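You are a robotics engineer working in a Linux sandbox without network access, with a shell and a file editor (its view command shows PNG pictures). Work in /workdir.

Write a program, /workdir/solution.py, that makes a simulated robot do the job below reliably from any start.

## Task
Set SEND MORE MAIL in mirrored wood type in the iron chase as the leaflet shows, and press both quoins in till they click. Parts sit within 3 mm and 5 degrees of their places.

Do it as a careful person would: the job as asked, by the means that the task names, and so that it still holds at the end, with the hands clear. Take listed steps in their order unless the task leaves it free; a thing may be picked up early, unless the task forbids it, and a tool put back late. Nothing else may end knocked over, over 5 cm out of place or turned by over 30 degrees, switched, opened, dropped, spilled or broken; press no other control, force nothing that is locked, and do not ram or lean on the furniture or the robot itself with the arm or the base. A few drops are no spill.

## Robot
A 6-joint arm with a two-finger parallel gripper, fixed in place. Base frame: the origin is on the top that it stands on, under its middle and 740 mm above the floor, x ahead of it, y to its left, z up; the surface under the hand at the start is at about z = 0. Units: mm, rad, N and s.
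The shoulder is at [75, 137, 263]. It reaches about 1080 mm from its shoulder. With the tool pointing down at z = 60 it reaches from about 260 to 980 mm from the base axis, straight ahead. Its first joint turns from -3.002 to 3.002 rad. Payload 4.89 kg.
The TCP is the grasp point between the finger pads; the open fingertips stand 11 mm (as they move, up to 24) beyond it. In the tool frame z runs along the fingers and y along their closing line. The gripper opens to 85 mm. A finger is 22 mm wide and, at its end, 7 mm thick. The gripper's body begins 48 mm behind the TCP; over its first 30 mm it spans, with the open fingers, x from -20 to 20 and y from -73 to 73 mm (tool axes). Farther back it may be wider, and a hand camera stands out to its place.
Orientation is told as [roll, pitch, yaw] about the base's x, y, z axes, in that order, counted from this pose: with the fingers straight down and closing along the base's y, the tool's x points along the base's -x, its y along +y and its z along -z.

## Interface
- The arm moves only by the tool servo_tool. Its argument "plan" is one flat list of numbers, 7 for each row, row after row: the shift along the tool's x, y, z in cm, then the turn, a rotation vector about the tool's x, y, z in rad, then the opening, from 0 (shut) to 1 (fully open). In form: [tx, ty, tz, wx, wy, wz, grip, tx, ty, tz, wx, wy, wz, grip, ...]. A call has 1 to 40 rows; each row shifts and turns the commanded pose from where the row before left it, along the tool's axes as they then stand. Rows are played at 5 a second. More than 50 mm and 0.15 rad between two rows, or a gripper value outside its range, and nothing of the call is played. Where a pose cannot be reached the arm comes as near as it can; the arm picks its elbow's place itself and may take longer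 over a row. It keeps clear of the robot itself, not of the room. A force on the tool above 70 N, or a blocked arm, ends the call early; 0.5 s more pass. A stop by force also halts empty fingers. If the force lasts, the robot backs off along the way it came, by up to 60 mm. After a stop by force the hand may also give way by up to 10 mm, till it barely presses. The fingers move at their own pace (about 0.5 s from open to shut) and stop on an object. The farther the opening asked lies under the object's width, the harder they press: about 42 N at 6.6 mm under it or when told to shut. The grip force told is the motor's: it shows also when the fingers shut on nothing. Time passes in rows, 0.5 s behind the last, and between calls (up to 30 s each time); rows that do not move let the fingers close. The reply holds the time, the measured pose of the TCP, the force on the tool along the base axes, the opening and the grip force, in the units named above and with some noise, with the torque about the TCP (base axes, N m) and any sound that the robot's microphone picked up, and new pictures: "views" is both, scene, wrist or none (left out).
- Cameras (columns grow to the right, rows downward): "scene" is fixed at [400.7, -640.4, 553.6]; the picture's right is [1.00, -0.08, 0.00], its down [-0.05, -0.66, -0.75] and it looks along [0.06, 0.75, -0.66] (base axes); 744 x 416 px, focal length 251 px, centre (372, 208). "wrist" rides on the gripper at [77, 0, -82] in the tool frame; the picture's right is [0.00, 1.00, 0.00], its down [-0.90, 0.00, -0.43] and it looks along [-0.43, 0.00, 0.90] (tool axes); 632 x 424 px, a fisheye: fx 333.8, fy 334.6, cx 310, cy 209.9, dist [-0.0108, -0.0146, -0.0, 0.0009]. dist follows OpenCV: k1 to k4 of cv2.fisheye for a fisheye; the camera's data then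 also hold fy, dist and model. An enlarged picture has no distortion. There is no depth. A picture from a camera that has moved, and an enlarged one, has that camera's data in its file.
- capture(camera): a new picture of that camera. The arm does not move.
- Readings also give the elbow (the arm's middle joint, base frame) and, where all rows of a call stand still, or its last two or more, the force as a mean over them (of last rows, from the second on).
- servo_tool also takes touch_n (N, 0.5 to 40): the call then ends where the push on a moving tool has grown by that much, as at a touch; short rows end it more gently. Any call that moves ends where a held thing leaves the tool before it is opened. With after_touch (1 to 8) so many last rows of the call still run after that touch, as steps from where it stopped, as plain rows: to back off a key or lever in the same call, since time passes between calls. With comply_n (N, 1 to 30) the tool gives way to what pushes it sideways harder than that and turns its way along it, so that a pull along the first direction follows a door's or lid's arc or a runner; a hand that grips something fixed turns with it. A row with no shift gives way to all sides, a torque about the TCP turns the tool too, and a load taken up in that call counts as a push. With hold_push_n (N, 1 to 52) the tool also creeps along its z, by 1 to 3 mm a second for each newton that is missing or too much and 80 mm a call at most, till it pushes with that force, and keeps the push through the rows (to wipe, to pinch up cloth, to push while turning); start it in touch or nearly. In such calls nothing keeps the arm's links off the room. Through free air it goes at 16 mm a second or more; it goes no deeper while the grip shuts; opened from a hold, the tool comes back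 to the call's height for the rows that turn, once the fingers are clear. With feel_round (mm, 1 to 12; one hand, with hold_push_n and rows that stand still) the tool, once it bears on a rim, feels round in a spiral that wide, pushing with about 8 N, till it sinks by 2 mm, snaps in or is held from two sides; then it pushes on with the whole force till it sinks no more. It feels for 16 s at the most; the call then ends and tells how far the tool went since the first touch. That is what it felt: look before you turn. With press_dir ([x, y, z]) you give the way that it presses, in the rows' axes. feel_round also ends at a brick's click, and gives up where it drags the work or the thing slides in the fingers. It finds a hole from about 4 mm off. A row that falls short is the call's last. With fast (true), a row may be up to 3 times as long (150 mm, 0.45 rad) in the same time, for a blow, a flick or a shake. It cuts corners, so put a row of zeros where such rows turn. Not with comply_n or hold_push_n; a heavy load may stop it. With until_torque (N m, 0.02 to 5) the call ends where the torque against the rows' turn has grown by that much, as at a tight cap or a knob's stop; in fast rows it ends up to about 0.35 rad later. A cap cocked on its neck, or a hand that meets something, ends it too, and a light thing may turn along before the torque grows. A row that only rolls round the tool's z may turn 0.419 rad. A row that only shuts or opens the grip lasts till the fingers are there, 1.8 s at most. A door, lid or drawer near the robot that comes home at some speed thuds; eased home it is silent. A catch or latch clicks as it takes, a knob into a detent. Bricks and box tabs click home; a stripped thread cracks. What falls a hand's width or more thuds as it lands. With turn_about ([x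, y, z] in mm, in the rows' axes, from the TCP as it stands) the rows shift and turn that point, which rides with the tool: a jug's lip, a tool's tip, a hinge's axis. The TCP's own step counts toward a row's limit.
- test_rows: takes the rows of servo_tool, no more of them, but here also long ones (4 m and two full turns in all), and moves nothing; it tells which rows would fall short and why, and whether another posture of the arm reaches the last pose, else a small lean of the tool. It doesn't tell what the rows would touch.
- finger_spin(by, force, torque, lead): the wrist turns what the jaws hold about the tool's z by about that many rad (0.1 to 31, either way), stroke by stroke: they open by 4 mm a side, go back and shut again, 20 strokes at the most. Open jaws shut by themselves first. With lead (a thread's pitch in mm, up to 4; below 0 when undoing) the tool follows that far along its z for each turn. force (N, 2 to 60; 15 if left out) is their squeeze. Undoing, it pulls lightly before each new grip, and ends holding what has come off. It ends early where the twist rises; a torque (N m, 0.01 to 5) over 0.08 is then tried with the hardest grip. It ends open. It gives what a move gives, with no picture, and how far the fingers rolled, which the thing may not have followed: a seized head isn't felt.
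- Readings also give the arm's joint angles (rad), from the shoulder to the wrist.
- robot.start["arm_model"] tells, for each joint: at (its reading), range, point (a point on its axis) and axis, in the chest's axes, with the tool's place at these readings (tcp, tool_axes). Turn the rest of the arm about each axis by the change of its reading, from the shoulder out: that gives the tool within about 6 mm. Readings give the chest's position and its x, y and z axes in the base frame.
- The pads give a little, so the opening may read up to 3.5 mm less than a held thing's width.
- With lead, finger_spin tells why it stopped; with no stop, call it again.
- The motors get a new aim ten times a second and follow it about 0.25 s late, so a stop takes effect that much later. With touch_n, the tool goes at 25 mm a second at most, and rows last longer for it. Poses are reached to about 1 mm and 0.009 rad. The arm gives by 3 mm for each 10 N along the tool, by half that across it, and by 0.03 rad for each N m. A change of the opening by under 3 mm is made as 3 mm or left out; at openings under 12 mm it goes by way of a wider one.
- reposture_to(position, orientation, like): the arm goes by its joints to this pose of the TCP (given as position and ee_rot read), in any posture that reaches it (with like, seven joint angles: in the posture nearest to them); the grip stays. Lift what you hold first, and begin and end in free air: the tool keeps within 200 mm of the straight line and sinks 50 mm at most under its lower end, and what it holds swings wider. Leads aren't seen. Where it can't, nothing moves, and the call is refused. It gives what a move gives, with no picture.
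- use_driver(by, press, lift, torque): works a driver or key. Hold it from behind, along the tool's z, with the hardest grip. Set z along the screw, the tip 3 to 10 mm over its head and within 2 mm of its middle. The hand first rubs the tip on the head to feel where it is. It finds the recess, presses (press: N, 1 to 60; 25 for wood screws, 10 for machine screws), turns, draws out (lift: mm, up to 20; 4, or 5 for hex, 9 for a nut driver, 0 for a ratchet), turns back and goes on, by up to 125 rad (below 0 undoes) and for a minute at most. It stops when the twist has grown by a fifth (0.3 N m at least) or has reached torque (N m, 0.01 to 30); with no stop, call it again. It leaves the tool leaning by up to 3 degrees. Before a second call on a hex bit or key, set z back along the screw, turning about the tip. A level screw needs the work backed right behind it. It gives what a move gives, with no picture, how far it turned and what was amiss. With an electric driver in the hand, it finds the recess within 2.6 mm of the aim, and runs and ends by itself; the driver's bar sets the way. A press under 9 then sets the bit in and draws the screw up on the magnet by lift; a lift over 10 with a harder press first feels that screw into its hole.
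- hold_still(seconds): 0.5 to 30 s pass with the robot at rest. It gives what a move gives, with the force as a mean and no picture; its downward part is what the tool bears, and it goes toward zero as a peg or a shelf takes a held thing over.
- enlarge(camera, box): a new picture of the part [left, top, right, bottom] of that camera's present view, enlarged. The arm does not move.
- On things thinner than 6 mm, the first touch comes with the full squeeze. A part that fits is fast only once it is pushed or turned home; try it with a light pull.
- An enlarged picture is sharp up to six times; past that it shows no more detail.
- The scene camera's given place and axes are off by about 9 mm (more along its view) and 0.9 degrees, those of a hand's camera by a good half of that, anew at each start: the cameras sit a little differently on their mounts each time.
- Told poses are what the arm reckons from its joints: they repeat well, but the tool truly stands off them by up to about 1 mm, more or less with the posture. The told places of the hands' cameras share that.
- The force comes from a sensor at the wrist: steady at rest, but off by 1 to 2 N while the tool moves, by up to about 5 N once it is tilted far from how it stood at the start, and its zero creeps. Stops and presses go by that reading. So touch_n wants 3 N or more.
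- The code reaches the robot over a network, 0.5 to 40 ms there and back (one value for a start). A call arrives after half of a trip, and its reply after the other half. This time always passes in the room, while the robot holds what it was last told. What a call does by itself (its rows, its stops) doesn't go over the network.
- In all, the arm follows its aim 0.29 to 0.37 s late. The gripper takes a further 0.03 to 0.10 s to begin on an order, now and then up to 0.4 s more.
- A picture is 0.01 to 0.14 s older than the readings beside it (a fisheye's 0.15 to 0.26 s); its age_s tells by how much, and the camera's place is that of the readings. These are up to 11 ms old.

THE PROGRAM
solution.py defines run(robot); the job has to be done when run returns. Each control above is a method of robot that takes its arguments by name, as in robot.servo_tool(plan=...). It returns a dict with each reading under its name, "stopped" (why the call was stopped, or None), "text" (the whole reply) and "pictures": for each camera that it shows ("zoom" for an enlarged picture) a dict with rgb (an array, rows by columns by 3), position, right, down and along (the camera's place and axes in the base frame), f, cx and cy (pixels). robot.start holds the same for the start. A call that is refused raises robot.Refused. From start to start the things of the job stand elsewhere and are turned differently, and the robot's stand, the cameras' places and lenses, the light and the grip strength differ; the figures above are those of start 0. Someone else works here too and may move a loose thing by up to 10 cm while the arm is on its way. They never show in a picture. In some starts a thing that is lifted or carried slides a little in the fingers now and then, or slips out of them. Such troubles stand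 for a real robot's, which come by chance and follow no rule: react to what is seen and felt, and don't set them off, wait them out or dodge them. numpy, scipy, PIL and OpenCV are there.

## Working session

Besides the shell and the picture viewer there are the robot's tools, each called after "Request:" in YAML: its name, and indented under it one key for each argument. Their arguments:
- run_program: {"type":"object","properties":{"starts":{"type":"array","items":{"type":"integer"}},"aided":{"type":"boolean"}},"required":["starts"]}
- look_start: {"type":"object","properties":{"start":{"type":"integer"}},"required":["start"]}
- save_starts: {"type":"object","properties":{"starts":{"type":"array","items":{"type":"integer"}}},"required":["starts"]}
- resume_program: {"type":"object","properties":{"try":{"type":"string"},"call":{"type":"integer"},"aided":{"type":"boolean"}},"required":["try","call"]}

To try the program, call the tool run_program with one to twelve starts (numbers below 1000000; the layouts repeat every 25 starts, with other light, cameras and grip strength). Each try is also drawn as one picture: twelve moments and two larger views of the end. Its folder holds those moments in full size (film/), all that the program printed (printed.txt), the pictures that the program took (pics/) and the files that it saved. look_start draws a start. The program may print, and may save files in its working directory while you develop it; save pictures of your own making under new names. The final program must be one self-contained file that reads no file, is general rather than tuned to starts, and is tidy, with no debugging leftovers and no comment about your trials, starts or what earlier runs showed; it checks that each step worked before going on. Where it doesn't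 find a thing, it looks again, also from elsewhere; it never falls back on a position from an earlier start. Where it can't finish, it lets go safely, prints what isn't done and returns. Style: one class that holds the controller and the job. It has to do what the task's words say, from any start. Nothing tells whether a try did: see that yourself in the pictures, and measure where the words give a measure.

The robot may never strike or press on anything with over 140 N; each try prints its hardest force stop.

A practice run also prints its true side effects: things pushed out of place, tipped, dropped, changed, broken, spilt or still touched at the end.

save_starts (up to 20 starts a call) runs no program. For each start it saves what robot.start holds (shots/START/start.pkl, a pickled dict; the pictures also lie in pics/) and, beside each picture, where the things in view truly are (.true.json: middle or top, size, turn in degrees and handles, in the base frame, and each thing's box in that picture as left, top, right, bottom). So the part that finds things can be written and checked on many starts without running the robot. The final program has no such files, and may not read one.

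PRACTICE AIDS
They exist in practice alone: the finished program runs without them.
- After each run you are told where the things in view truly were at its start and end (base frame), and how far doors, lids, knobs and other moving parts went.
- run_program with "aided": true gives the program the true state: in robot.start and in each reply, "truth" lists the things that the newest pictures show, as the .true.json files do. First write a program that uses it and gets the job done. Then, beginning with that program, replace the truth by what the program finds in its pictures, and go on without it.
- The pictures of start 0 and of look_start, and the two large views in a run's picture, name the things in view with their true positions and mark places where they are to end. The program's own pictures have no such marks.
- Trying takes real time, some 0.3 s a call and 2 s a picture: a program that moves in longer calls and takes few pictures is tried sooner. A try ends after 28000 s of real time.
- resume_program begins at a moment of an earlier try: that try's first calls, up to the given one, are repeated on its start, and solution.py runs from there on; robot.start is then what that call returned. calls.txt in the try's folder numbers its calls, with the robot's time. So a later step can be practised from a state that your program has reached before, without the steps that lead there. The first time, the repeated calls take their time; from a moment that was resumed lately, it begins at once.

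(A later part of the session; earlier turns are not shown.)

```bash
cd /workdir && cat src/60_set.py; cat t7.py off.py
```

```text
    # ------------------------------------------------------------------ setting parts in the chase

    def hold_at(self, x, y, bottom):
        """Where the hand has to be for the held part to be above a place in the chase."""
        return self.in_chase(x, y, bottom + self.held.kind.half[2]) - self.axes @ self.held.centre

    def carry_to(self, x, y, axes):
        """Carries the held part to above a place in the chase, round what is set rather than over it."""
        place = self.in_chase(x, y, TYPE_TOP + 12 + self.held.kind.half[2]) - axes @ self.held.centre
        start = self.local(self.held_part().centre)
        if self.forme and start[1] > y + 30 and abs(start[0]) > OUTER[0]:
            beside = np.sign(start[0]) * (INNER[0] + self.held.kind.radius)
            self.travel_to_any([(place + (beside - x) * self.chase.axes[:, 0], axes)])
            self.check_held()
        self.travel(place, axes)
        self.check_held()

    def push(self, x, start, end, tips, astride=False):
        """Pushes towards the chase's head with the shut fingers' back, or with the sides of the spread ones.

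        Fingers that come down on the part itself draw it along by its top instead.
        Returns where the leading face met resistance, or None.
        """
        along, choices = self.chase.axes[:, 1], []
        self.opening, lead = (60.0, PAD_HALF_WIDTH) if astride else (0.0, FINGERTIP)
        position = self.in_chase(x, start - lead, tips + tip_reach(self.opening))
        above = position + (TYPE_TOP + 8 - tips) * UP
        for sign in (1, -1):
            axes = tool_axes(sign * self.chase.axes[:, int(astride)])
            places = np.array([position, above, position + 30 * UP + (end - start) * along])
            room = self.slack(places, np.tile(axes, (3, 1, 1))).clip(max=[0, 4, 4]).sum()
            roll = abs(posture(position, axes).angles[3] - posture(self.position, self.axes).angles[3])
            choices.append((room - 0.3 * roll, axes))
        self.travel(above, max(choices, key=lambda choice: choice[0])[1])
        met = None
        if self.move(position, step=4.0, touch_n=4.0):
            self.move(self.position - UP)
            self.move(self.position + 12 * along, step=4.0, touch_n=6.0)
        else:
            if self.move(self.position + (end - start) * along, step=2.0, touch_n=4.0):
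                met = start + dot(self.measured()[0] - position, along)
            self.move(self.position - 3 * along)
        self.move(np.r_[self.position[:2], above[2]])
        return met

    def push_up(self, slot):
        """Pushes a part towards the chase's head. Returns how far short of its slot it was felt to stop, or None."""
        kind = slot.kind
        x, y, _ = self.local(self.forme[slot.number].centre)
        bump = (FINGER - FINGERTIP) * bool(kind.face)       # type stands high enough to meet the finger's thick part
        start = max(y - kind.half[1] - bump - 3.5, 2 * FINGERTIP + 2 - INNER[1])
        home = slot.centre[1] - kind.half[1] - bump
        if kind.name == "reglet":
            met = self.push(x, start, home + 7, BED + 2, astride=True)
        else:
            limit = INNER[0] - PAD_HALF_WIDTH - 2.5
            met = self.push(np.clip(x + setting_way(kind).tips[0], -limit, limit), start, home + 7, RIM - 4.7)
        return None if met is None else home - met

    def nudge(self, slot, x, y=0.0):
        """Slides a part in the chase with the fingertips on its top."""
        part, shift = self.forme[slot.number], self.chase.axes @ [x, y, 0]
        pose = self.dragging_pose(part, self.fingertip_poses(part), shift)
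        if pose is not None:
            self.drag(pose, shift)

    def set_in_line(self, slot, axes):
        """Lowers the held part at the foot of the chase, and stands it short of its slot against its neighbour."""
        x, y = slot.centre[0] - 6, slot.centre[1] - setting_way(slot.kind).short
        self.carry_to(x, min(y, -43.0), axes)
        self.move(self.position - (TYPE_TOP + 7 - BED) * UP, step=5.0, touch_n=3.0) or self.touch(-8 * UP)
        self.check_held()
        if self.local(self.held_part().centre)[2] > slot.centre[2] + 8:
            raise RuntimeError(f"the {slot.kind.name} does not go down to the bed")
        self.move(self.position + 1.5 * UP)
        short = y - self.local(self.held_part().centre)[1]
        if short > 1 and self.move(self.position + short * self.chase.axes[:, 1], step=5.0, touch_n=5.0):
            self.check_held()
            raise RuntimeError(f"something is in the way of the {slot.kind.name}")
        self.touch(14 * self.chase.axes[:, 0])
        return self.release(5)

    def set_in_gap(self, slot, axes):
        """Lowers the held part into its gap as far as the fingers can go, feeling for the way, and lets it down."""
        way, name = setting_way(slot.kind), slot.kind.name
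        x, y = slot.centre[0], slot.centre[1] - way.short
        tips = way.tips[2] + slot.kind.half[2]
        depth = max(RIM + 1.5 - tips, BED + 4)
        self.carry_to(x, y, axes)
        for aside in (0, -1, 1, -2, 2, -3, 3):
            place = (x, y + aside) if name == "quoin" else (x + aside, y)
            self.move(self.hold_at(*place, TYPE_TOP + 8))
            self.move(self.hold_at(*place, TYPE_TOP + 2 if name == "side strip" else RIM + 4))
            self.move(self.hold_at(*place, depth), step=2.0, touch_n=3.0)
            self.check_held()
            if self.local(self.held_part().centre)[2] - slot.kind.half[2] < depth + 5:
                return self.release(4)
            self.move(self.position + 8 * UP)
        raise RuntimeError(f"the {name} does not go into its gap")

    def in_slot(self, slot):
        return Record(kind=slot.kind, centre=self.in_chase(*slot.centre), axes=self.chase.axes)

    def offset(self, part, slot):
        """How far a part is off its slot, along and across the lines."""
        return (self.local(part.centre) - slot.centre)[:2]

    def is_boxed_in(self, slot):
        """Whether other parts are set between a slot and the chase's foot, or it lies at the foot itself."""
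        return slot.kind.name == "quoin" or any(
            SLOTS[number].centre[1] < slot.centre[1] - slot.kind.half[1]
            and abs(SLOTS[number].centre[0] - slot.centre[0]) < SLOTS[number].kind.half[0] + slot.kind.half[0] - 1
            for number in self.forme)

    def misplacement(self, part, slot):
        """How badly a part sits: aside, short of its slot, or askew, as far as there is room for that."""
        x, y = self.offset(part, slot)
        askew = abs(yaw_of(self.chase.axes.T @ part.axes)) / 0.03
        return abs(x) if self.is_boxed_in(slot) else max(abs(x), -y - 0.5, askew)

    def inspect(self, slot):
        """Looks at a slot from above. Returns the part that is there, or None."""
        expected = self.in_slot(slot)
        distance = 120 + 1.2 * slot.kind.radius
        near = expected.centre + (distance - 82) * UP - 55 * self.axes[:, 0], self.axes
        suits = self.axes[2, 2] < -0.99 and self.slack(*stack([near]))[0] > 5
        if not self.travel_to_any([near] if suits else self.vantages(expected.centre, distance + 30)):
            raise RuntimeError("there is no place to look into the chase from")
        view = self.zoom(points_of(expected), 20)
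        canvas = self.forme_canvas(view, expected.centre + 8 * UP, 2 * slot.kind.radius + 60)
        found = refine_lying(canvas, expected, reach=3.2, tops_only=True)
        self.on_inspect(view, canvas, expected, found)
        return found if is_there(found) else None

    def forme_canvas(self, view, centre, size):
        """A canvas of the forme, in which pale wood that lies low takes on the colour of the type round it."""
        canvas = make_canvas(view, centre, size, FINE_STEP, self.chase.axes @ spin(0.3))
        canvas.matches["pale"] = np.maximum(canvas.matches["pale"], canvas.matches["wood"].clip(max=0.6))
        return canvas

    def on_inspect(self, *arguments):
        pass

    def settle(self, slot, short=None):
        """Makes sure that a part sits in its slot, and nudges it there. One that stays far off counts as astray."""
        for tolerance in (1.6, 2.0, 2.5, FAR_OFF):
            part = self.inspect(slot)
            if part is None:
                break
            self.forme[slot.number] = part
            if max(self.misplacement(part, slot), short or 0.0) < tolerance:
                return
            x = self.offset(part, slot)[0]
            if abs(x) >= tolerance:
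                self.nudge(slot, -x - np.sign(x) * (slot.kind.name != "quoin"))
            if not self.is_boxed_in(slot):
                short = self.push_up(slot)
        self.lose(self.forme.pop(slot.number), "does not sit in its slot")

    def settle_by_touch(self, slot):
        """Like settle(), for the foot strip, which is hard to see on the dark bed."""
        self.forme[slot.number] = self.in_slot(slot)
        for _ in range(5):
            short = self.push_up(slot)
            if short is not None and abs(short) < 2.6:
                return
        self.lose(self.forme.pop(slot.number), "does not lie against the type")

    def set_part(self, slot):
        """Sets the held part in its slot."""
        name, axes, clicks = slot.kind.name, self.held.grip.end[1], self.clicks
        part = self.set_in_gap(slot, axes) if name == "quoin" or "strip" in name else self.set_in_line(slot, axes)
        self.forme[slot.number] = resting(part.kind, levelled(part.axes), part.centre, self.table + BED)
        self.move(np.r_[self.position[:2], self.table + TYPE_TOP + 12 + tip_reach(0)], step=10.0)
        if name == "foot strip":
            self.settle_by_touch(slot)
        else:
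            self.settle(slot, None if name == "quoin" else self.push_up(slot))
        if name == "quoin" and self.clicks > clicks:
            self.locked.add(slot.number)

    def doubtful_slots(self):
        """Looks over all that is set. Returns the slots whose parts seem to be out of place."""
        if not self.travel_to_any(self.vantages(self.in_chase(0, 0, RIM), 270)):
            raise RuntimeError("there is no place to look at the forme from")
        view = self.zoom(self.in_chase(0, 0, RIM) + corners(np.r_[INNER, 5]) @ self.chase.axes.T, 12)
        canvas, doubtful = self.forme_canvas(view, self.in_chase(0, 0, RIM), 270), []
        for slot in [SLOTS[number] for number in sorted(self.forme) if SLOTS[number].kind.name != "foot strip"]:
            found = refine_lying(canvas, self.in_slot(slot), tops_only=True)
            self.on_check(view, slot, found)
            x, y = self.offset(found, slot)
            if not is_there(found) or abs(x) > 2.4 or y < -FAR_OFF and not self.is_boxed_in(slot):
                doubtful.append(slot)
        return doubtful

    def tidy_forme(self):
        for slot in self.doubtful_slots():
            self.settle(slot)

    def confirm_forme(self):
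        """Looks at the locked forme, and touches it no more."""
        for slot in self.doubtful_slots():
            part = self.inspect(slot)
            if part is None or self.misplacement(part, slot) > 3.0:
                raise RuntimeError(f"the {slot.kind.name} seems to be out of place in the locked forme")

    def on_check(self, *arguments):
        pass

    def press_quoin(self, slot):
        """Presses a quoin straight down, harder and harder, till it clicks. One that does not is set anew."""
        quoin = self.forme[slot.number]
        pose = self.dragging_pose(quoin, self.fingertip_poses(quoin), np.zeros(3))
        if pose is None:
            raise RuntimeError("a quoin cannot be reached")
        self.opening = 0.0
        self.travel(pose[0] + LIFT * UP, pose[1])
        self.move(pose[0] + 9 * UP)
        self.rest(2)
        clicks, zero, depth = self.clicks, np.array(self.reading["ft_force"]), 0.0
        self.touch(-11 * UP)
        while self.clicks == clicks and self.reading["ft_force"][2] - zero[2] < PRESS_FORCE and depth < 40:
            self.move(self.position + 0.15 * (self.reading["ft_force"] - zero) * [1, 1, 0] - 1.8 * UP)
            depth += 1.8
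        self.move(self.position + (depth + LIFT) * UP, step=10.0)
        if self.clicks == clicks:
            self.lose(self.forme.pop(slot.number), "did not click")
        self.locked.add(slot.number)

    # ------------------------------------------------------------------ the job

    def advance(self, slot):
        """Takes the next step towards filling a slot."""
        parts = [part for part in self.loose if part.kind is slot.kind]
        if self.held is not None:
            landing = self.landing(self.held, self.held.grip, slot)
            if landing is None:
                raise RuntimeError(f"there is no room to lay the {slot.kind.name} down")
            self.lay_down(*landing)
        elif self.lost is not None:
            lost, self.lost = self.lost, None
            if self.is_missing(lost.kind) and not (lost.kind is slot.kind and self.fell_into_place(lost, slot)):
                self.look_for(lost.kind, lost.centre)
        elif not parts:
            self.check_surplus()
            if self.is_missing(slot.kind):
                self.look_for(slot.kind, self.chase.centre)
        else:
            grip = self.choose_grip(parts[-1], slot)
            if grip is None:
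                self.drag_free(parts[-1], slot)
            elif self.pick(parts[-1], grip):
                self.set_part(slot) if grip.landing is None else self.lay_down(*grip.landing)

    def fell_into_place(self, part, slot):
        """Whether a part that went astray near its slot turns out to sit in it."""
        if np.abs(self.offset(part, slot)).max() > 20:
            return False
        found = self.inspect(slot)
        if found is None or found.quality < 0.6 or self.misplacement(found, slot) > FAR_OFF:
            return False
        self.forme[slot.number] = found
        self.settle_by_touch(slot) if slot.kind.name == "foot strip" else self.settle(slot)
        return True

    def get_clear(self):
        """Lifts the hand out of whatever it is among, and takes note if it has lost its part."""
        self.rest(3)
        try:
            self.check_held()
        except RuntimeError:
            pass
        for _ in range(4):
            if self.slack(self.position[None], self.axes[None])[0] > 8 or self.position[2] > self.table + 130:
                break
            self.move(self.position + 20 * (UP if self.held else unit(UP - self.axes[:, 2])), step=10.0)

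    def persist(self, step, *arguments, times=3):
        """Does a step, and begins it anew after a mishap."""
        for attempt in range(1, times + 1):
            try:
                return step(*arguments)
            except (RuntimeError, self.robot.Refused) as trouble:
                self.on_trouble(trouble)
                self.get_clear()
                if attempt == times:
                    raise

    def on_trouble(self, trouble):
        pass

    def fill(self, slot):
        """Fetches a part for a slot, turns it upright if need be, and sets it."""
        for _ in range(8):
            if slot.number in self.forme:
                return
            self.advance(slot)
        if slot.number not in self.forme:
            raise RuntimeError(f"the {slot.kind.name} could not be set")

    def compose(self):
        """Sets what is not yet set in the leaflet's order, checks it, and presses the quoins home."""
        for slot in SLOTS:
            if slot.number not in self.forme:
                self.persist(self.fill, slot, times=8)
                if slot.number in LINE_ENDS:
                    self.nudge(slot, 3.5)
                    self.tidy_forme()
        if not self.locked:
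            self.tidy_forme()
        for slot in SLOTS:
            if slot.kind.name == "quoin" and slot.number not in self.locked:
                self.press_quoin(slot)

    def let_go(self):
        """Lowers a part that is still held onto whatever lies under it, and leaves it there."""
        if self.held is not None:
            self.move(self.position - (points_of(self.held_part())[:, 2].min() - self.table + 2) * UP,
                      step=4.0, touch_n=3.0)
            self.release(10)
            self.move(self.position - HOVER * self.axes[:, 2], step=15.0)

    def withdraw(self):
        """Lifts the hand clear of everything."""
        self.get_clear()
        self.travel_to_any([(np.r_[self.position[:2], max(self.position[2], height)], self.axes)
                            for height in (250, 180, 120)])

    def work(self):
        """Does the job, or as much of it as it can."""
        for steps in ((self.survey, self.compose, self.confirm_forme), (self.let_go,), (self.put_stands_back,), (self.withdraw,)):
            try:
                for step in steps:
                    self.persist(step)
            except (RuntimeError, self.robot.Refused) as trouble:
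                print(f"Not done: {trouble}.")
        unset = [slot.kind.name for slot in SLOTS if slot.number not in self.forme]
        if unset or len(self.locked) < 2:
            print(f"Not set: {', '.join(unset) or 'nothing'}. Quoins pressed home: {len(self.locked)} of 2.")
        else:
            print("The forme is set, and both quoins have clicked home.")
from off import *
def fake_drag(s, pose, shift): print('   drag', shift @ s.chase.axes, np.degrees(posture(*pose).angles), s.route((s.position, s.axes), (pose[0] + LIFT * UP, pose[1])) is not None)
Compositor.drag = fake_drag; Compositor.look_again = lambda s, p: p
verbose = '-v' in sys.argv
for path in [a for a in sys.argv[1:] if a != '-v']:
    j = load(path); print(path, [k for k in KINDS if j.is_missing(KINDS[k])]); T = time.time(); steps = []
    for slot in SLOTS:
        if not [p for p in j.loose if p.kind is slot.kind]: continue
        for step in range(6):
            part = [p for p in j.loose if p.kind is slot.kind][-1]
            t = time.time(); g = j.choose_grip(part, slot); dt = time.time()-t
            if g is None:
                print(slot.number, slot.kind.name, 'NONE', j.local(part.centre), np.linalg.norm(part.centre).round(), f'{dt:.1f}s'); j.opening = 0.0
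                try: j.drag_free(part, slot)
                except RuntimeError as e: print(e); break
                continue
            j.opening = g.opening; r = j.route((j.position,j.axes),(g.position-HOVER*g.axes[:,2], g.axes))
            if verbose or r is None: print(slot.number, slot.kind.name, j.local(part.centre), 'r', np.linalg.norm(part.centre).round(), 'ang', np.degrees(posture(g.position,g.axes).angles), 'op', g.opening, 'tip', (g.position+tip_reach(g.width)*g.axes[:,2]-part.centre)@part.axes, 'end', None if g.landing is None else (np.degrees(g.end_pitch).round(), j.local(g.landing[0])), f'{dt:.1f}s', 'route', None if r is None else len(r[0]))
            j.forget(part); held = j.held = in_hand(part, g); j.opening = g.width
            end = g.landing or g.end; r = j.route((g.position + LIFT * UP, g.axes), (end[0] + (LIFT if g.landing else 10) * UP, end[1])); j.held = None
            if r is None: print(slot.number, 'NO LADEN ROUTE')
            if g.landing is None:
                j.position, j.axes = g.end; j.position = j.position + 30*UP
                j.forme[slot.number] = Record(kind=slot.kind, centre=j.in_chase(*slot.centre), axes=j.chase.axes); break
            pos, ax = g.landing
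            part = resting(part.kind, levelled(ax@held.axes), pos+ax@held.centre, j.table); j.note(part)
            j.position, j.axes = pos-HOVER*ax[:,2], ax
        steps.append(step + 1)
    print(steps, round(time.time() - T))
import pickle, time, sys, numpy as np
import main as M
from main import *
np.set_printoptions(suppress=True, precision=1, linewidth=200)
def load(path):
    st = pickle.load(open(path,'rb'))
    j = Compositor.__new__(Compositor); j.shunned = []; j.lost = None;  vars(j).update(st); j.wariness = 7.0
    for p in j.loose + list(j.forme.values()) + ([j.held] if j.held else []): p.kind = KINDS[p.kind.name]
    return j
def draw(j, poses=(), size=800, scale=0.55, name=None):
    im = np.full((size,size,3),255,np.uint8)
    def P(p): p=np.asarray(p); return np.stack([size*0.2+p[...,0]*scale, size/2-p[...,1]*scale],-1).astype(np.int32)
    def box(c,a,h,col): cv2.polylines(im,[cv2.convexHull(P(c+corners(h)@a.T))],True,col,1,cv2.LINE_AA)
    for b in j.fixtures(): box(*b,(0,0,0))
    for p in j.loose+list(j.forme.values()):
        box(*boxes_of(p)[0],(0,0,200)); cv2.putText(im,p.kind.name[:3],tuple(int(v) for v in P(p.centre)+[8,-8]),0,0.4,(0,100,0),1,cv2.LINE_AA)
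    for s in j.stands:
        box(s.centre+s.axes@[0,STAND_DEPTH/2,0],s.axes,np.array([STAND_HALF_WIDTH,STAND_DEPTH/2,1]),(200,0,0))
        cv2.line(im,*[tuple(int(v) for v in P(s.centre+s.axes@[x,STAND_LEAN,0])) for x in (-210,210)],(200,0,200),2)
    for pos,ax in poses:
        c,r,w = arm_balls(pos[None],ax[None])
        d = j.stand_distance(c[0])-r
        for cc,rr,dd in zip(c[0],r,d): cv2.circle(im,tuple(int(v) for v in P(cc)),int(rr*scale),(0,0,255) if dd<5 else (180,180,180),1)
    return im
def loadview(f, mount=np.zeros(6)):
    import dv
    c=dv.load(f); j=Compositor.__new__(Compositor); j.mount=mount; j.tint=None
    v=j.view_from(c,False); return remounted(v,mount)
```

```bash
cd /workdir && sed -n 28,112p src/40_survey.py; cat t22.py t26.py; cat tails/dev.py tails/full.py rs.sh lg.sh
```

```text
        size = np.clip(np.ptp(pixels, axis=0).max(), 70, shape).astype(int)
        corner = np.clip((pixels.min(axis=0) + pixels.max(axis=0) - size) / 2, 0, shape - size).astype(int)
        reply = self.robot.enlarge(camera="wrist", box=[*corner.tolist(), *(corner + size).tolist()])
        return self.view_from(reply["pictures"]["zoom"])

    def in_sight(self, eyes, points):
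        """Whether the lines from eyes to points pass the leaflet stands and the robot's foot."""
        steps = np.linspace(0.03, 1, 16)[:, None]
        samples = points[..., None, :] + steps * (eyes - points)[..., None, :]
        return np.minimum(self.stand_distance(samples), box_distance(samples, *ROBOT_FOOT)).min(axis=-1) > 5

    def vantages(self, target, distance, way=-UP):
        """Poses from which the hand camera sees a target, those that look the given way and lie near first."""
        grid = np.array(list(product((-0.75, -0.5, -0.25, 0, 0.25, 0.5, 0.75, 1.0), (-0.6, -0.3, 0, 0.3, 0.6),
                                     np.linspace(-2.6, 2.6, 14))))
        base = posture(unit(target * [1, 1, 0]) * max(np.linalg.norm(target), 400), TOOL_DOWN).angles[0]
        axes = axes_at(np.column_stack([np.full(len(grid), base), grid]))
        sight = axes @ [-np.sin(CAMERA_TILT - 0.2), 0, np.cos(CAMERA_TILT - 0.2)]
        eyes = target - distance * sight
        positions = eyes - axes @ CAMERA_PLACE
        good = (self.slack(positions, axes) > 12) & self.in_sight(eyes, np.broadcast_to(target, eyes.shape))
        effort = np.abs(posture(positions, axes).angles - posture(self.position, self.axes).angles).sum(axis=1)
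        cost = np.arccos(np.clip(sight @ way, -1, 1)) + 0.05 * effort + 0.1 * np.abs(grid[:, :2]).sum(axis=1)
        return [(positions[k], axes[k]) for k in np.argsort(cost) if good[k]]

    # ------------------------------------------------------------------ finding the chase and the leaflet

    def find_chase(self):
        """Looks for the chase from afar, and makes sure of it from above. Returns that view."""
        pictures = self.robot.start["pictures"]
        views = [self.view_from(pictures["scene"], on_hand=False), self.view_from(pictures["wrist"])]
        self.move(np.r_[self.position[:2], max(self.position[2], SURVEY_HEIGHT)])
        for bearing in (0.0, -0.8, 0.8, -1.5, 1.5, 0.0):
            guesses = [guess for view in views
                       for guess in chase_candidates(view, (350, 0), 2000, 4, np.arange(0, PI, PI / 30))[:2]]
            for score, centre, yaw in sorted(guesses, key=lambda guess: -guess[0]):
                if score < 0.1 or not 280 < np.linalg.norm(centre) < 1000:
                    continue
                view = self.look_from_above(centre)
                for _, centre, yaw in chase_candidates(view, centre, 440, 2, yaw + np.linspace(-0.3, 0.3, 13))[:1]:
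                    match = match_chase(view, Record(centre=centre, axes=spin(yaw)))
                    if match.score > 0.6:
                        self.chase = Record(centre=match.centre * [1, 1, 0], axes=match.axes)
                        return view
            views = [self.look_from_above(620 * heading(bearing))]
        raise RuntimeError("the chase was not found")

    def look_from_above(self, centre):
        """A view of a place on the table, from above anything that stands there."""
        radius = np.clip(np.linalg.norm(centre[:2]), 400, 720)
        self.travel(radius * unit(centre * [1, 1, 0]) + SURVEY_HEIGHT * UP, tool_axes(-centre))
        return self.look()

    def find_leaflet(self, view):
        """Finds the leaflet, and turns the chase's frame so that its y points there."""
        views = [view]
        poses = list(product(np.arange(-120, 121, 8), np.arange(112, 250, 6),
                             np.add.outer([0, PI], np.arange(-0.3, 0.31, 0.03)).ravel()))
        for attempt in range(4):
            behind = fit_stand(views, self.chase, poses)[1].axes[:, 1] * (-1) ** (attempt // 2)
            position = self.chase.centre + (220 - 60 * (attempt % 2)) * behind + 520 * UP
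            position[:2] *= np.clip(np.linalg.norm(position[:2]), 380, 700) / np.linalg.norm(position[:2])
            choices = np.array([tool_axes(spin(angle) @ -behind) for angle in (0, 0.5, -0.5, 1, -1)])
            self.travel(position, choices[self.slack(np.tile(position, (5, 1)), choices).clip(max=20).argmax()])
            views.append(self.look())
            score, stand = fit_stand(views[-2:], self.chase, poses)
            if score > 0.3:
                if dot(stand.centre - self.chase.centre, self.chase.axes[:, 1]) < 0:
                    self.chase.axes = self.chase.axes @ spin(PI)
                self.stands = [stand, self.rear_stand()]
                return
        raise RuntimeError("the leaflet was not found")

    def rear_stand(self):
        return Record(centre=self.in_chase(0, REAR_STAND_FOOT, 0), axes=self.chase.axes @ spin(PI))

    def look_at_stand(self, stand):
        """Corrects a stand's place from views of its face. Returns whether it was found."""
        poses = list(product(np.arange(-80, 81, 8), np.arange(-60, 61, 6), np.arange(-0.15, 0.16, 0.03)))
        outline = stand.centre + corners([STAND_HALF_WIDTH, 0, 0]) @ stand.axes.T
        outline[::2] += stand.axes @ [0, STAND_LEAN, STAND_HEIGHT]
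        lens = remounted(self.lens, self.mount)
        for distance in (480, 420, 540):
            choices = self.vantages(stand.centre + stand.axes @ [0, 30, 100], distance)
            choices = [(position, axes) for position, axes in choices
from off import *
import copy
def fake_drag(s, pose, shift): s.log.append(f'drag{np.linalg.norm(shift):.0f}' + ('' if s.route((s.position, s.axes), (pose[0] + LIFT * UP, pose[1])) is not None else '-NOROUTE'))
Compositor.drag = fake_drag; Compositor.look_again = lambda s, p: p
def plan(j, slot):
    j.log = []
    for step in range(8):
        part = [p for p in j.loose if p.kind is slot.kind][-1]
        g = j.choose_grip(part, slot)
        if g is None:
            j.opening = 0.0
            try: j.drag_free(part, slot)
            except RuntimeError as e: return False
            continue
        j.opening = g.opening
        if j.route((j.position,j.axes),(g.position-HOVER*g.axes[:,2], g.axes)) is None: j.log.append('NOROUTE'); return False
        j.forget(part); held = j.held = in_hand(part, g); j.opening = g.width
        end = g.landing or g.end; r = j.route((g.position + LIFT * UP, g.axes), (end[0] + (LIFT if g.landing else 10) * UP, end[1])); j.held = None
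        if r is None: j.log.append('NOLADEN'); return False
        if g.landing is None: return True
        j.log.append('shift'); pos, ax = g.landing
        j.note(resting(part.kind, levelled(ax@held.axes), pos+ax@held.centre, j.table)); j.position, j.axes = pos-HOVER*ax[:,2], ax
    return False
if __name__ == '__main__':
  n, RMIN, RMAX = map(int, sys.argv[1].split(","))
  for path in sys.argv[2:]:
    j0 = load(path); j0.stands[1] = j0.stands[1] if hasattr(j0.stands[1], 'home') else j0.rear_stand(); rng = np.random.default_rng(5); T = time.time(); bad = drags = k = 0
    while k < n:
        slot = SLOTS[rng.choice([5, 12, 4, 16, 17, 15, 14])]
        loc = np.r_[rng.uniform(-500, 500), rng.uniform(-330, 260), 0]; c = j0.in_chase(*loc); r = np.linalg.norm(c)
        if np.linalg.norm(loc) > 500 or not RMIN < r < RMAX or (loc[0] > 0) == bool(slot.kind.face) and abs(loc[0]) > 200: continue
        part = resting(slot.kind, spin(rng.uniform(0, 6.3)) @ usual_rests(slot.kind)[-1], c, j0.table)
        j = copy.copy(j0); j.loose = [p for p in j0.loose if p.kind is not slot.kind and np.linalg.norm(p.centre - c) < 900]; j.spread = list(j0.spread); j.loose = [p for p in j.loose if box_distance(outline_of(part), *boxes_of(p)[0]).min() > 25]
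        if j.clearance(outline_of(part)) < 15: continue
        k += 1; j.note(part); j.position, j.axes = j.in_chase(0, -60, 120), j.hand_across_lines()
        ok = plan(j, slot); drags += any('drag' in l for l in j.log)
        if not ok or len(j.log) > 4 or any('NO' in l for l in j.log): bad += not ok; print('  ', ok, slot.kind.name, loc.round(), round(r), j.log, flush=True)
    print(path, 'bad', bad, 'drags', drags, 'of', n, round(time.time() - T), 's', flush=True)
from off import *
from mont import mont
import re
ims=[]
for run,tag,loc,ang in (('031_start4','s03',[-332.4,236.7,30.4],[-99,-23.4,9.1,20.2]),('032_start7','s00',[-331.3,112.8,26.1],[-33.7,0,0,19.2])):
    j=load(f'runs/{run}/state_{tag}.pkl'); p=j.in_chase(*loc); ax=axes_at(np.radians(np.array(ang)))
    c,r,w=arm_balls(p[None],ax[None]); a=posture(p,ax)
    print(run,'span',a.span,'elbow',j.local(a.elbow),'knuckle',j.local(a.wrist-100*a.link),'base',j.local(SHOULDER))
    for s in j.stands:
        print(' stand',j.local(s.centre),np.degrees(yaw_of(j.chase.axes.T@s.axes)).round(1),hasattr(s,'home')); d=stand_distance(c[0],s)-r; print('  upper',d[:15].round(),'\n  fore',d[15:28].round(),'\n  wr',d[28:].round())
    d=j.stand_distance(c[0])-r; k=15+d[15:28].argmin(); print(' nearest forearm ball',k-15,j.local(c[0][k]), 'foot',(box_distance(c[0],*ROBOT_FOOT)-r)[15:28].min())
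    ims.append(draw(j,[(p,ax)],700,.5))
mont(ims,'v/a.png',2,700)


import os, pickle, time as _time, traceback
np.set_printoptions(suppress=True, precision=1, linewidth=200)
PAL = dict(table=(90, 120, 90), grey=(160, 160, 160), wood=(40, 140, 230), dark=(40, 20, 60), pale=(170, 230, 250), red=(30, 30, 200), brass=(0, 255, 255), ink=(40, 20, 60))
def slim(v): return {**vars(v), 'rgb': v.rgb.astype(np.uint8), 'free': np.packbits(v.free), 'shape': v.free.shape}
class Spy:
    def __init__(s, r): s.r = r; s.start = r.start; s.Refused = r.Refused; s.n = 0; s.cap = 1500; s.log = open('log.txt', 'w')
    def __getattr__(s, n):
        def f(**k):
            d = getattr(s.r, n)(**k); s.n += 1
            if s.n > s.cap: raise KeyError('call cap')
            if 'position' in d and n not in ('capture', 'enlarge'):
                extra = [l[:110] for l in d['text'].split('\n') if l.split(':')[0] not in ('time', 'position', 'ee_rot', 'ft_force', 'mean force', 'torque', 'opening', 'gripper_force', 'joint angles', 'elbow', 'chest position', 'chest axes', 'hardest press of base, trunk or arm so far', "joints allow a turn about the tool's z of", 'stops so far')]
                j = s.job; p = np.array(d['position']); loc = j.local(p) if j.chase is not None else p
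                print(f"   #{s.n} t{d['time']:.0f} rows{len(k.get('plan', []))//7} {'T' if 'touch_n' in k else ''}", loc, 'F', d['ft_force'], 'op', d['opening'], d['gripper_force'], extra or '', file=s.log, flush=True)
            else: print(f"   #{s.n} {n}", file=s.log, flush=True)
            if d.get('truth'): s.truth = d['truth']
            return d
        return f
class Dev(Compositor):
    def say(s, *a): print(f'[{s.robot.n}]', *a, file=s.robot.log, flush=True)
    def desc(s, p): return f"{p.kind.name} at {s.local(p.centre)} up {p.axes[2].round(1)} yaw {np.degrees(yaw_of(s.chase.axes.T @ p.axes)):.1f} q {getattr(p, 'quality', 0):.2f}"
    def dump(s, tag, view, **k): pickle.dump(dict(view=slim(view), chase=s.chase, pose=s.measured(), **k), open(f'd{s.robot.n:04d}_{tag}.pkl', 'wb'))
    def note(s, p): s.say('note', s.desc(p)); super().note(p)
    def fill(s, slot): s.say('FILL', slot.number, slot.kind.name); os.path.exists(f'state_s{slot.number:02d}.pkl') or s.state(f's{slot.number:02d}'); super().fill(slot)
    def state(s, tag): pickle.dump({**{k: v for k, v in vars(s).items() if k not in ('robot', 'reading', 'lens', 'zooms')}, 'call': s.robot.n}, open(f'state_{tag}.pkl', 'wb'))
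    def choose_grip(s, part, slot, *shift):
        if shift: return super().choose_grip(part, slot, *shift)
        t = _time.time(); g = super().choose_grip(part, slot)
        s.say('grip', s.desc(part), None if g is None else (np.degrees(posture(g.position, g.axes).angles), getattr(g, 'end_pitch', None), g.opening, None if g.landing is None else s.local(g.landing[0])), f'{_time.time() - t:.1f}s'); return g
    troubles = 0
    def on_trouble(s, t):
        s.say('TROUBLE', t); print(s.robot.n, t); s.troubles += 1
        if s.troubles > 9: raise KeyError('too many troubles')
    def on_study(s, canvases, guess, part):
        s.say('STUDY', s.desc(guess), '->', part and s.desc(part), part and is_askew(part), part and s.true_near(part))
        pickle.dump(dict(views=[slim(v) for v in s.zooms[-len(canvases):]], guess=guess, part=part, known=s.known(), chase=s.chase, table=s.table), open(f'd{s.robot.n:04d}_study.pkl', 'wb'))
    zooms = ()
    def on_check(s, view, slot, found):
        s.say('check', slot.number, slot.kind.name, s.offset(found, slot), round(found.quality, 2))
        s.robot.checked = vars(s.robot).get('truth')
        if slot.number == 0: s.dump('check', view, part=found)
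    def report(s):
        tr = vars(s.robot).get('checked') or []
        out = []
        for t in tr:
            c = s.local(np.array(t['centre'])); k = min(SLOTS, key=lambda q: np.linalg.norm(q.centre - c)); yaw = (t['yaw'] - np.degrees(yaw_of(s.chase.axes)) + 180) % 360 - 180
            out.append(f"{t['name'].replace('letter ', '').replace(' block', '')[:4]}>{k.kind.name[:4]} {(c - k.centre)[0]:.1f},{(c - k.centre)[1]:.1f},{yaw:.0f}" + (f" tilt{t['tilt']}" if t['tilt'] else ''))
        off = [o for o in out if 'tilt' in o and 'tilt180' not in o or max(map(abs, map(float, o.split()[1].split(',')[:2]))) > 1.6 or min(int(o.split()[1].split(',')[2]) % 180, -int(o.split()[1].split(',')[2]) % 180) > 1 or abs(int(o.split()[1].split(',')[2])) > 90 and o[0] in 'sedmral' and o[1] == '>']
        print(len(out), 'checked; off:', ' | '.join(off))
        print('leans', sum('leant' in l for l in open('log.txt')), 'drags', sum('DRAG' in l for l in open('log.txt')))
    def lose(s, part, reason):
        if s.zooms: s.dump('lose', s.zooms[-1], part=part)
        super().lose(part, reason)
    def zoom(s, *a): v = super().zoom(*a); s.zooms = (*s.zooms[-3:], v); return v
    def drag(s, pose, shift): s.say('DRAG', s.local(pose[0]), shift @ s.chase.axes, np.degrees(posture(*pose).angles)); super().drag(pose, shift)
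    def push_up(s, slot): r = super().push_up(slot); s.say('short', r and round(r, 1)); return r
    def on_inspect(s, view, canvas, part, found):
        s.say('INSPECT', part.kind.name, 'off', (found.centre - part.centre) @ s.chase.axes, 'yaw', np.degrees(turn_vector(found.axes @ part.axes.T)[2]).round(1), 'q', round(found.quality, 2)); s.dump('insp', view, part=part)
def start(robot):
    spy = Spy(robot); j = Dev(spy); spy.job = j; return j
def resume(robot, path):
    j = start(robot); st = pickle.load(open('/workdir/runs/' + path, 'rb')); j.robot.n = st.pop('call'); vars(j).update(st)
    for p in j.loose + list(j.forme.values()) + ([j.held] if j.held else []): p.kind = KINDS[p.kind.name]
    j.look()
    return j
def _las(s, st):
    c = st.centre; r = Compositor.look_at_stand(s, st); s.say('STAND', r, s.local(c), '->', s.local(st.centre), np.degrees(yaw_of(s.chase.axes.T @ st.axes)).round(1), 'room', s.shoulder_room(st).round()); return r
Dev.look_at_stand = _las
def true_near(s, p):
    tr = getattr(s.robot, 'truth', None) if 'truth' in vars(s.robot) else None
    if not tr: return ''
    t = min(tr, key=lambda t: np.linalg.norm(np.array(t['centre']) - p.centre))
    if np.linalg.norm(np.array(t['centre']) - p.centre) > 60: return ''
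    return f"TRUE {t['name'][:9]} {s.local(np.array(t['centre']))} yaw {(t['yaw'] - np.degrees(yaw_of(s.chase.axes)) + 180) % 360 - 180:.0f} tilt {t['tilt']} size {t['size']}"
Dev.true_near = true_near
def run(robot):
    j = start(robot)
    try: j.work()
    except KeyError as e: print('ABORT', e)
    finally: j.state('end'); j.report()
#!/bin/bash
# rs.sh RUN tag : build a resuming solution; prints the call to resume at
sed "s#STATE#$1/state_$2.pkl#" tails/r.py > /tmp/r.py; ./build.sh /tmp/r.py
python3 -c "
import pickle,main; print('call', pickle.load(open('runs/$1/state_$2.pkl','rb'))['call'])"
#!/bin/bash
# lg.sh RUN from to
awk -v a=$2 -v b=$3 '{ if (match($0,/[#\[][0-9]+/)) n=substr($0,RSTART+1,RLENGTH-1)+0; if (n>=a && n<=b) print }' runs/$1/log.txt | sed -E "s/'hardest press of base[^']*',? ?//; s/\[\]//; s/stopped in row ([0-9]+): the force on the tool changed.*/STOP\1/" | sed 's/  */ /g; s/\[ /[/g' | cut -c1-${4:-170}
```

Request:
run_program:
  starts: [9]
  aided: true

```text
start 9: the program ran to its end; ended at 334 s after 263 calls; force stops 0; side effects: none; picture: runs/034_start9/film.png
truly, at the start (base frame, mm): side furniture strip middle [536.0, -560.0, 8.0], turned -4.0 degrees; letter s block middle [242.0, -642.0, 12.0], turned -72.0 degrees; letter e block middle [390.0, -702.0, 12.0], turned 98.0 degrees; letter n block middle [248.0, -787.0, 12.0], turned -98.0 degrees; letter d block middle [305.0, -565.0, 12.0], turned -169.0 degrees; thin reglet strip middle [708.0, -370.0, 4.0], turned 74.0 degrees; letter m block middle [421.0, -770.0, 12.0], turned 109.0 degrees; letter o block middle [212.0, -538.0, 12.0], turned 107.0 degrees; letter r block middle [315.0, -680.0, 12.0], turned 101.0 degrees; letter e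 block middle [15.0, -420.0, 12.0], turned -141.0 degrees; thin reglet strip middle [777.0, -543.0, 4.0], turned 93.0 degrees; letter m block middle [125.0, -314.0, 12.0], turned -113.0 degrees; letter a block middle [88.0, -596.0, 12.0], turned 169.0 degrees; letter i block middle [100.0, -402.0, 12.0], turned -133.0 degrees; letter l block middle [170.0, -620.0, 12.0], turned 105.0 degrees; blank spacer middle [764.0, -663.0, 8.0], turned -9.0 degrees
truly, at the end (base frame, mm): side furniture strip middle [536.0, -560.0, 8.0], turned -4.0 degrees; letter s block middle [482.0, -477.0, 18.0], turned 1.0 degrees; letter e block middle [390.0, -702.0, 12.0], turned 98.0 degrees; letter n block middle [248.0, -787.0, 12.0], turned -98.0 degrees; letter d block middle [305.0, -565.0, 12.0], turned -169.0 degrees; thin reglet strip middle [708.0, -370.0, 4.0], turned 74.0 degrees; letter m block middle [421.0, -770.0, 12.0], turned 109.0 degrees; letter o block middle [212.0, -538.0, 12.0], turned 107.0 degrees; letter r block middle [315.0, -680.0, 12.0], turned 101.0 degrees; letter e block middle [15.0, -420.0, 12.0], turned -141.0 degrees; thin reglet strip middle [777.0, -543.0, 4.0], turned 93.0 degrees; letter m block middle [125.0, -314.0, 12.0], turned -113.0 degrees; letter a block middle [88.0, -596.0, 12.0], turned 169.0 degrees; letter i block middle [100.0, -402.0, 12.0], turned -133.0 degrees; letter l block middle [170.0, -620.0, 12.0], turned 105.0 degrees; blank spacer middle [764.0, -663.0, 8.0], turned -9.0 degrees
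118 the E was not gripped properly
136 the E was not gripped properly
154 the E was not gripped properly
172 the E was not gripped properly
190 the E was not gripped properly
208 the E was not gripped properly
226 the E was not gripped properly
244 the E was not gripped properly
245 the E was not gripped properly
263 the E was not gripped properly
ABORT 'too many troubles'
0 checked; off: 
leans 0 drags 0
```

```bash
cd /workdir && grep -n "note" runs/034_start9/log.txt | head -30 | cut -c1-150; ./lg.sh 034_start9 108 140 200; ls runs | tail -5
```

```text
60:[56] note N at [-181.  -239.7   10. ] up [0. 0. 1.] yaw 82.2 q 0.80
62:[57] note M at [  -7.9 -222.3   10. ] up [0. 0. 1.] yaw 109.3 q 0.81
64:[58] note quoin at [ 134.7 -193.9    9. ] up [0. 1. 0.] yaw 60.9 q 0.82
66:[59] note E at [ -39.5 -155.1   10. ] up [0. 0. 1.] yaw 99.1 q 0.75
68:[60] note R at [-114.1 -132.8   10. ] up [0. 0. 1.] yaw 101.3 q 0.70
71:[62] note S at [-187.4  -94.8   10. ] up [0. 0. 1.] yaw -71.6 q 0.77
73:[63] note L at [-259.3  -72.7   10. ] up [0. 0. 1.] yaw 105.3 q 0.78
75:[64] note side strip at [109.5 -12.3   8. ] up [0. 0. 1.] yaw 175.2 q 0.63
76:[64] note quoin at [174.6  37.8   9. ] up [0. 1. 0.] yaw -127.9 q 0.79
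80:[67] note D at [-124.7  -17.2   10. ] up [0. 0. 1.] yaw -167.5 q 0.70
85:[71] note I at [-331.1  146.4   10. ] up [0. 0. 1.] yaw 47.1 q 0.68
91:[76] note spacer at [ 333.6 -116.3    8. ] up [0. 0. 1.] yaw 171.0 q 0.89
96:[80] note reglet at [347.2   3.9   4.3] up [0. 1. 0.] yaw 93.2 q 0.92
98:[81] note foot strip at [414.5 155.7   8. ] up [0. 0. 1.] yaw 117.2 q 0.90
100:[82] note reglet at [277.6 177.    4.3] up [0. 1. 0.] yaw 73.8 q 0.97
104:[85] note A at [-340.1  -48.7   10. ] up [0. 0. 1.] yaw 169.1 q 0.83
106:[86] note O at [-215.8    9.3   10. ] up [0. 0. 1.] yaw -73.6 q 0.82
108:[87] note E at [-412.9  127.5   10. ] up [0. 0. 1.] yaw -140.7 q 0.78
110:[88] note M at [-303.1  233.9   10. ] up [0. 0. 1.] yaw -112.9 q 0.83
115:[90] note S at [-186.9  -96.7   10. ] up [0. 0. 1.] yaw -71.4 q 0.81
143:[113] note E at [-414.   125.1   10. ] up [0. 0. 1.] yaw -139.8 q 0.85
163:[129] note E at [-413.9  125.    10. ] up [ 0. -0.  1.] yaw -140.2 q 0.84
167:[131] note E at [-414.2  125.    10. ] up [ 0. -0.  1.] yaw -140.9 q 0.85
187:[147] note E at [-413.9  125.    10. ] up [0. 0. 1.] yaw -140.2 q 0.84
191:[149] note E at [-414.1  125.1   10. ] up [0. 0. 1.] yaw -140.7 q 0.85
211:[165] note E at [-414.1  125.    10. ] up [0. 0. 1.] yaw -141.9 q 0.83
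215:[167] note E at [-414.  125.   10.] up [0. 0. 1.] yaw -140.9 q 0.85
235:[183] note E at [-414.   125.1   10. ] up [ 0. -0.  1.] yaw -139.8 q 0.84
239:[185] note E at [-413.9  125.2   10. ] up [ 0. -0.  1.] yaw -140.2 q 0.85
259:[201] note E at [-414.3  124.7   10. ] up [0. 0. 1.] yaw -140.5 q 0.83
 #108 t176 rows1 [52.9 32.8 41.6] F [-0.6, -0.6, 0.0] op 0.0 29.0 
 #109 t177 rows1 [52.9 33. 61.2] F [0.6, 0.0, -0.1] op 0.0 29.1 
[109] short 0.2
 #110 t178 rows6 [108.1 69.3 86.1] F [0.6, -0.1, 0.5] op 0.0 29.7 
 #111 enlarge
[111] INSPECT S off [-0.4 0.2 0. ] yaw 0.0 q 0.81
[111] FILL 1 E
[111] grip E at [-412.9 127.5 10. ] up [0. 0. 1.] yaw -140.7 q 0.78 (array([-114.4, -0. , 0. , 26.2]), 0.0, np.float64(56.0), None) 0.0s
 #112 t184 rows27 [-391.1 124.9 89.4] F [0.3, 0.0, 0.0] op 56.3 0.1 ["out of reach, approached as far as the arm can: row 24 (row 24: the arm would meet the robot's body; short by "]
 #113 enlarge
[113] note E at [-414. 125.1 10. ] up [0. 0. 1.] yaw -139.8 q 0.85
 #114 t185 rows1 [-392.2 124.9 88.3] F [0.0, 0.4, 0.1] op 56.3 0.1 ["out of reach, approached as far as the arm can: row 1 (row 1: the arm would meet the robot's body; short by 35"]
 #115 t186 rows12 T [-394.2 124.5 84.2] F [0.4, 0.5, 0.6] op 56.3 0.0 ["out of reach, approached as far as the arm can: row 2 (row 2: the arm would meet the robot's body; short by 4."]
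 #116 t187 rows1 [-394.2 124.5 84.2] F [0.4, 0.6, 0.8] op 33.6 0.0 
 #117 t189 rows2 [-394.2 124.5 84.2] F [0.3, 0.5, 0.6] op 33.6 0.0 
 #118 t190 rows1 [-394.1 124.5 84.1] F [0.4, 0.8, 0.6] op 56.3 0.0 
[118] TROUBLE the E was not gripped properly
 #119 t191 rows3 [-394.1 124.5 84.1] F [0.3, 0.8, 0.8] op 56.3 0.1 
[119] FILL 1 E
 #120 t193 rows14 [-394.1 124.6 84.1] F [0.3, 0.5, 0.8] op 85.1 0.0 ["out of reach, approached as far as the arm can: row 1 (row 1: the arm would meet the robot's body; short by 38"]
 #121 capture
 #122 enlarge
 #123 enlarge
 #124 t195 rows22 [-394.1 124.5 84.1] F [0.3, 0.5, 0.8] op 85.1 0.0 ["out of reach, approached as far as the arm can: row 1 (row 1: the arm would meet the robot's body; short by 29"]
 #125 enlarge
 #126 t196 rows13 [-394.1 124.5 84.1] F [0.4, 1.0, 0.6] op 85.1 0.0 ["out of reach, approached as far as the arm can: row 1 (row 1: the arm would meet the robot's body; short by 29"]
 #127 enlarge
 #128 t197 rows18 [-394.1 124.5 84.1] F [0.3, 0.6, 0.8] op 85.1 0.1 ["out of reach, approached as far as the arm can: row 1 (row 1: the arm would meet the robot's body; short by 24"]
 #129 enlarge
[129] STUDY E at [-413.9 125. 10. ] up [0. 0. 1.] yaw -139.8 q 0.83 -> E at [-413.9 125. 10. ] up [0. -0. 1.] yaw -140.2 q 0.84 False TRUE letter e [-414.9 125. 12.7] yaw -141 tilt 0 size [24.0, 42.0,
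[129] note E at [-413.9 125. 10. ] up [0. -0. 1.] yaw -140.2 q 0.84
[129] grip E at [-413.9 125. 10. ] up [0. -0. 1.] yaw -140.2 q 0.84 (array([-114.4, 0. , -0. , 25.7]), 0.0, np.float64(56.0), None) 0.0s
 #130 t202 rows5 [-394.1 124.5 84.1] F [0.2, 0.6, 0.7] op 56.3 0.1 ["out of reach, approached as far as the arm can: row 1 (row 1: the arm would meet the robot's body; short by 5."]
 #131 enlarge
[131] note E at [-414.2 125. 10. ] up [0. -0. 1.] yaw -140.9 q 0.85
 #132 t203 rows1 [-394.1 124.5 84.1] F [0.3, 0.7, 0.9] op 56.3 0.1 ["out of reach, approached as far as the arm can: row 1 (row 1: the arm would meet the robot's body; short by 30"]
 #133 t204 rows11 T [-394.1 124.5 84.1] F [0.3, 0.4, 0.8] op 56.3 0.2 ["out of reach, approached as far as the arm can: row 1 (row 1: the arm would meet the robot's body; short by 5."]
 #134 t205 rows1 [-394.1 124.6 84. ] F [0.1, 0.6, 0.5] op 33.3 0.0 
 #135 t207 rows2 [-394.1 124.6 84. ] F [0.2, 0.7, 0.7] op 33.3 0.0 
 #136 t208 rows1 [-394.1 124.6 84. ] F [0.2, 0.7, 0.7] op 56.3 0.1 
[136] TROUBLE the E was not gripped properly
 #137 t209 rows3 [-394.1 124.5 84. ] F [0.3, 0.7, 0.5] op 56.3 0.1 
[137] FILL 1 E
 #138 t211 rows14 [-394.1 124.6 83.9] F [0.3, 0.8, 0.7] op 85.1 0.1 ["out of reach, approached as far as the arm can: row 1 (row 1: the arm would meet the robot's body; short by 38"]
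 #139 capture
 #140 enlarge
032_start5
032_start6
032_start7
032_start8
034_start9
```

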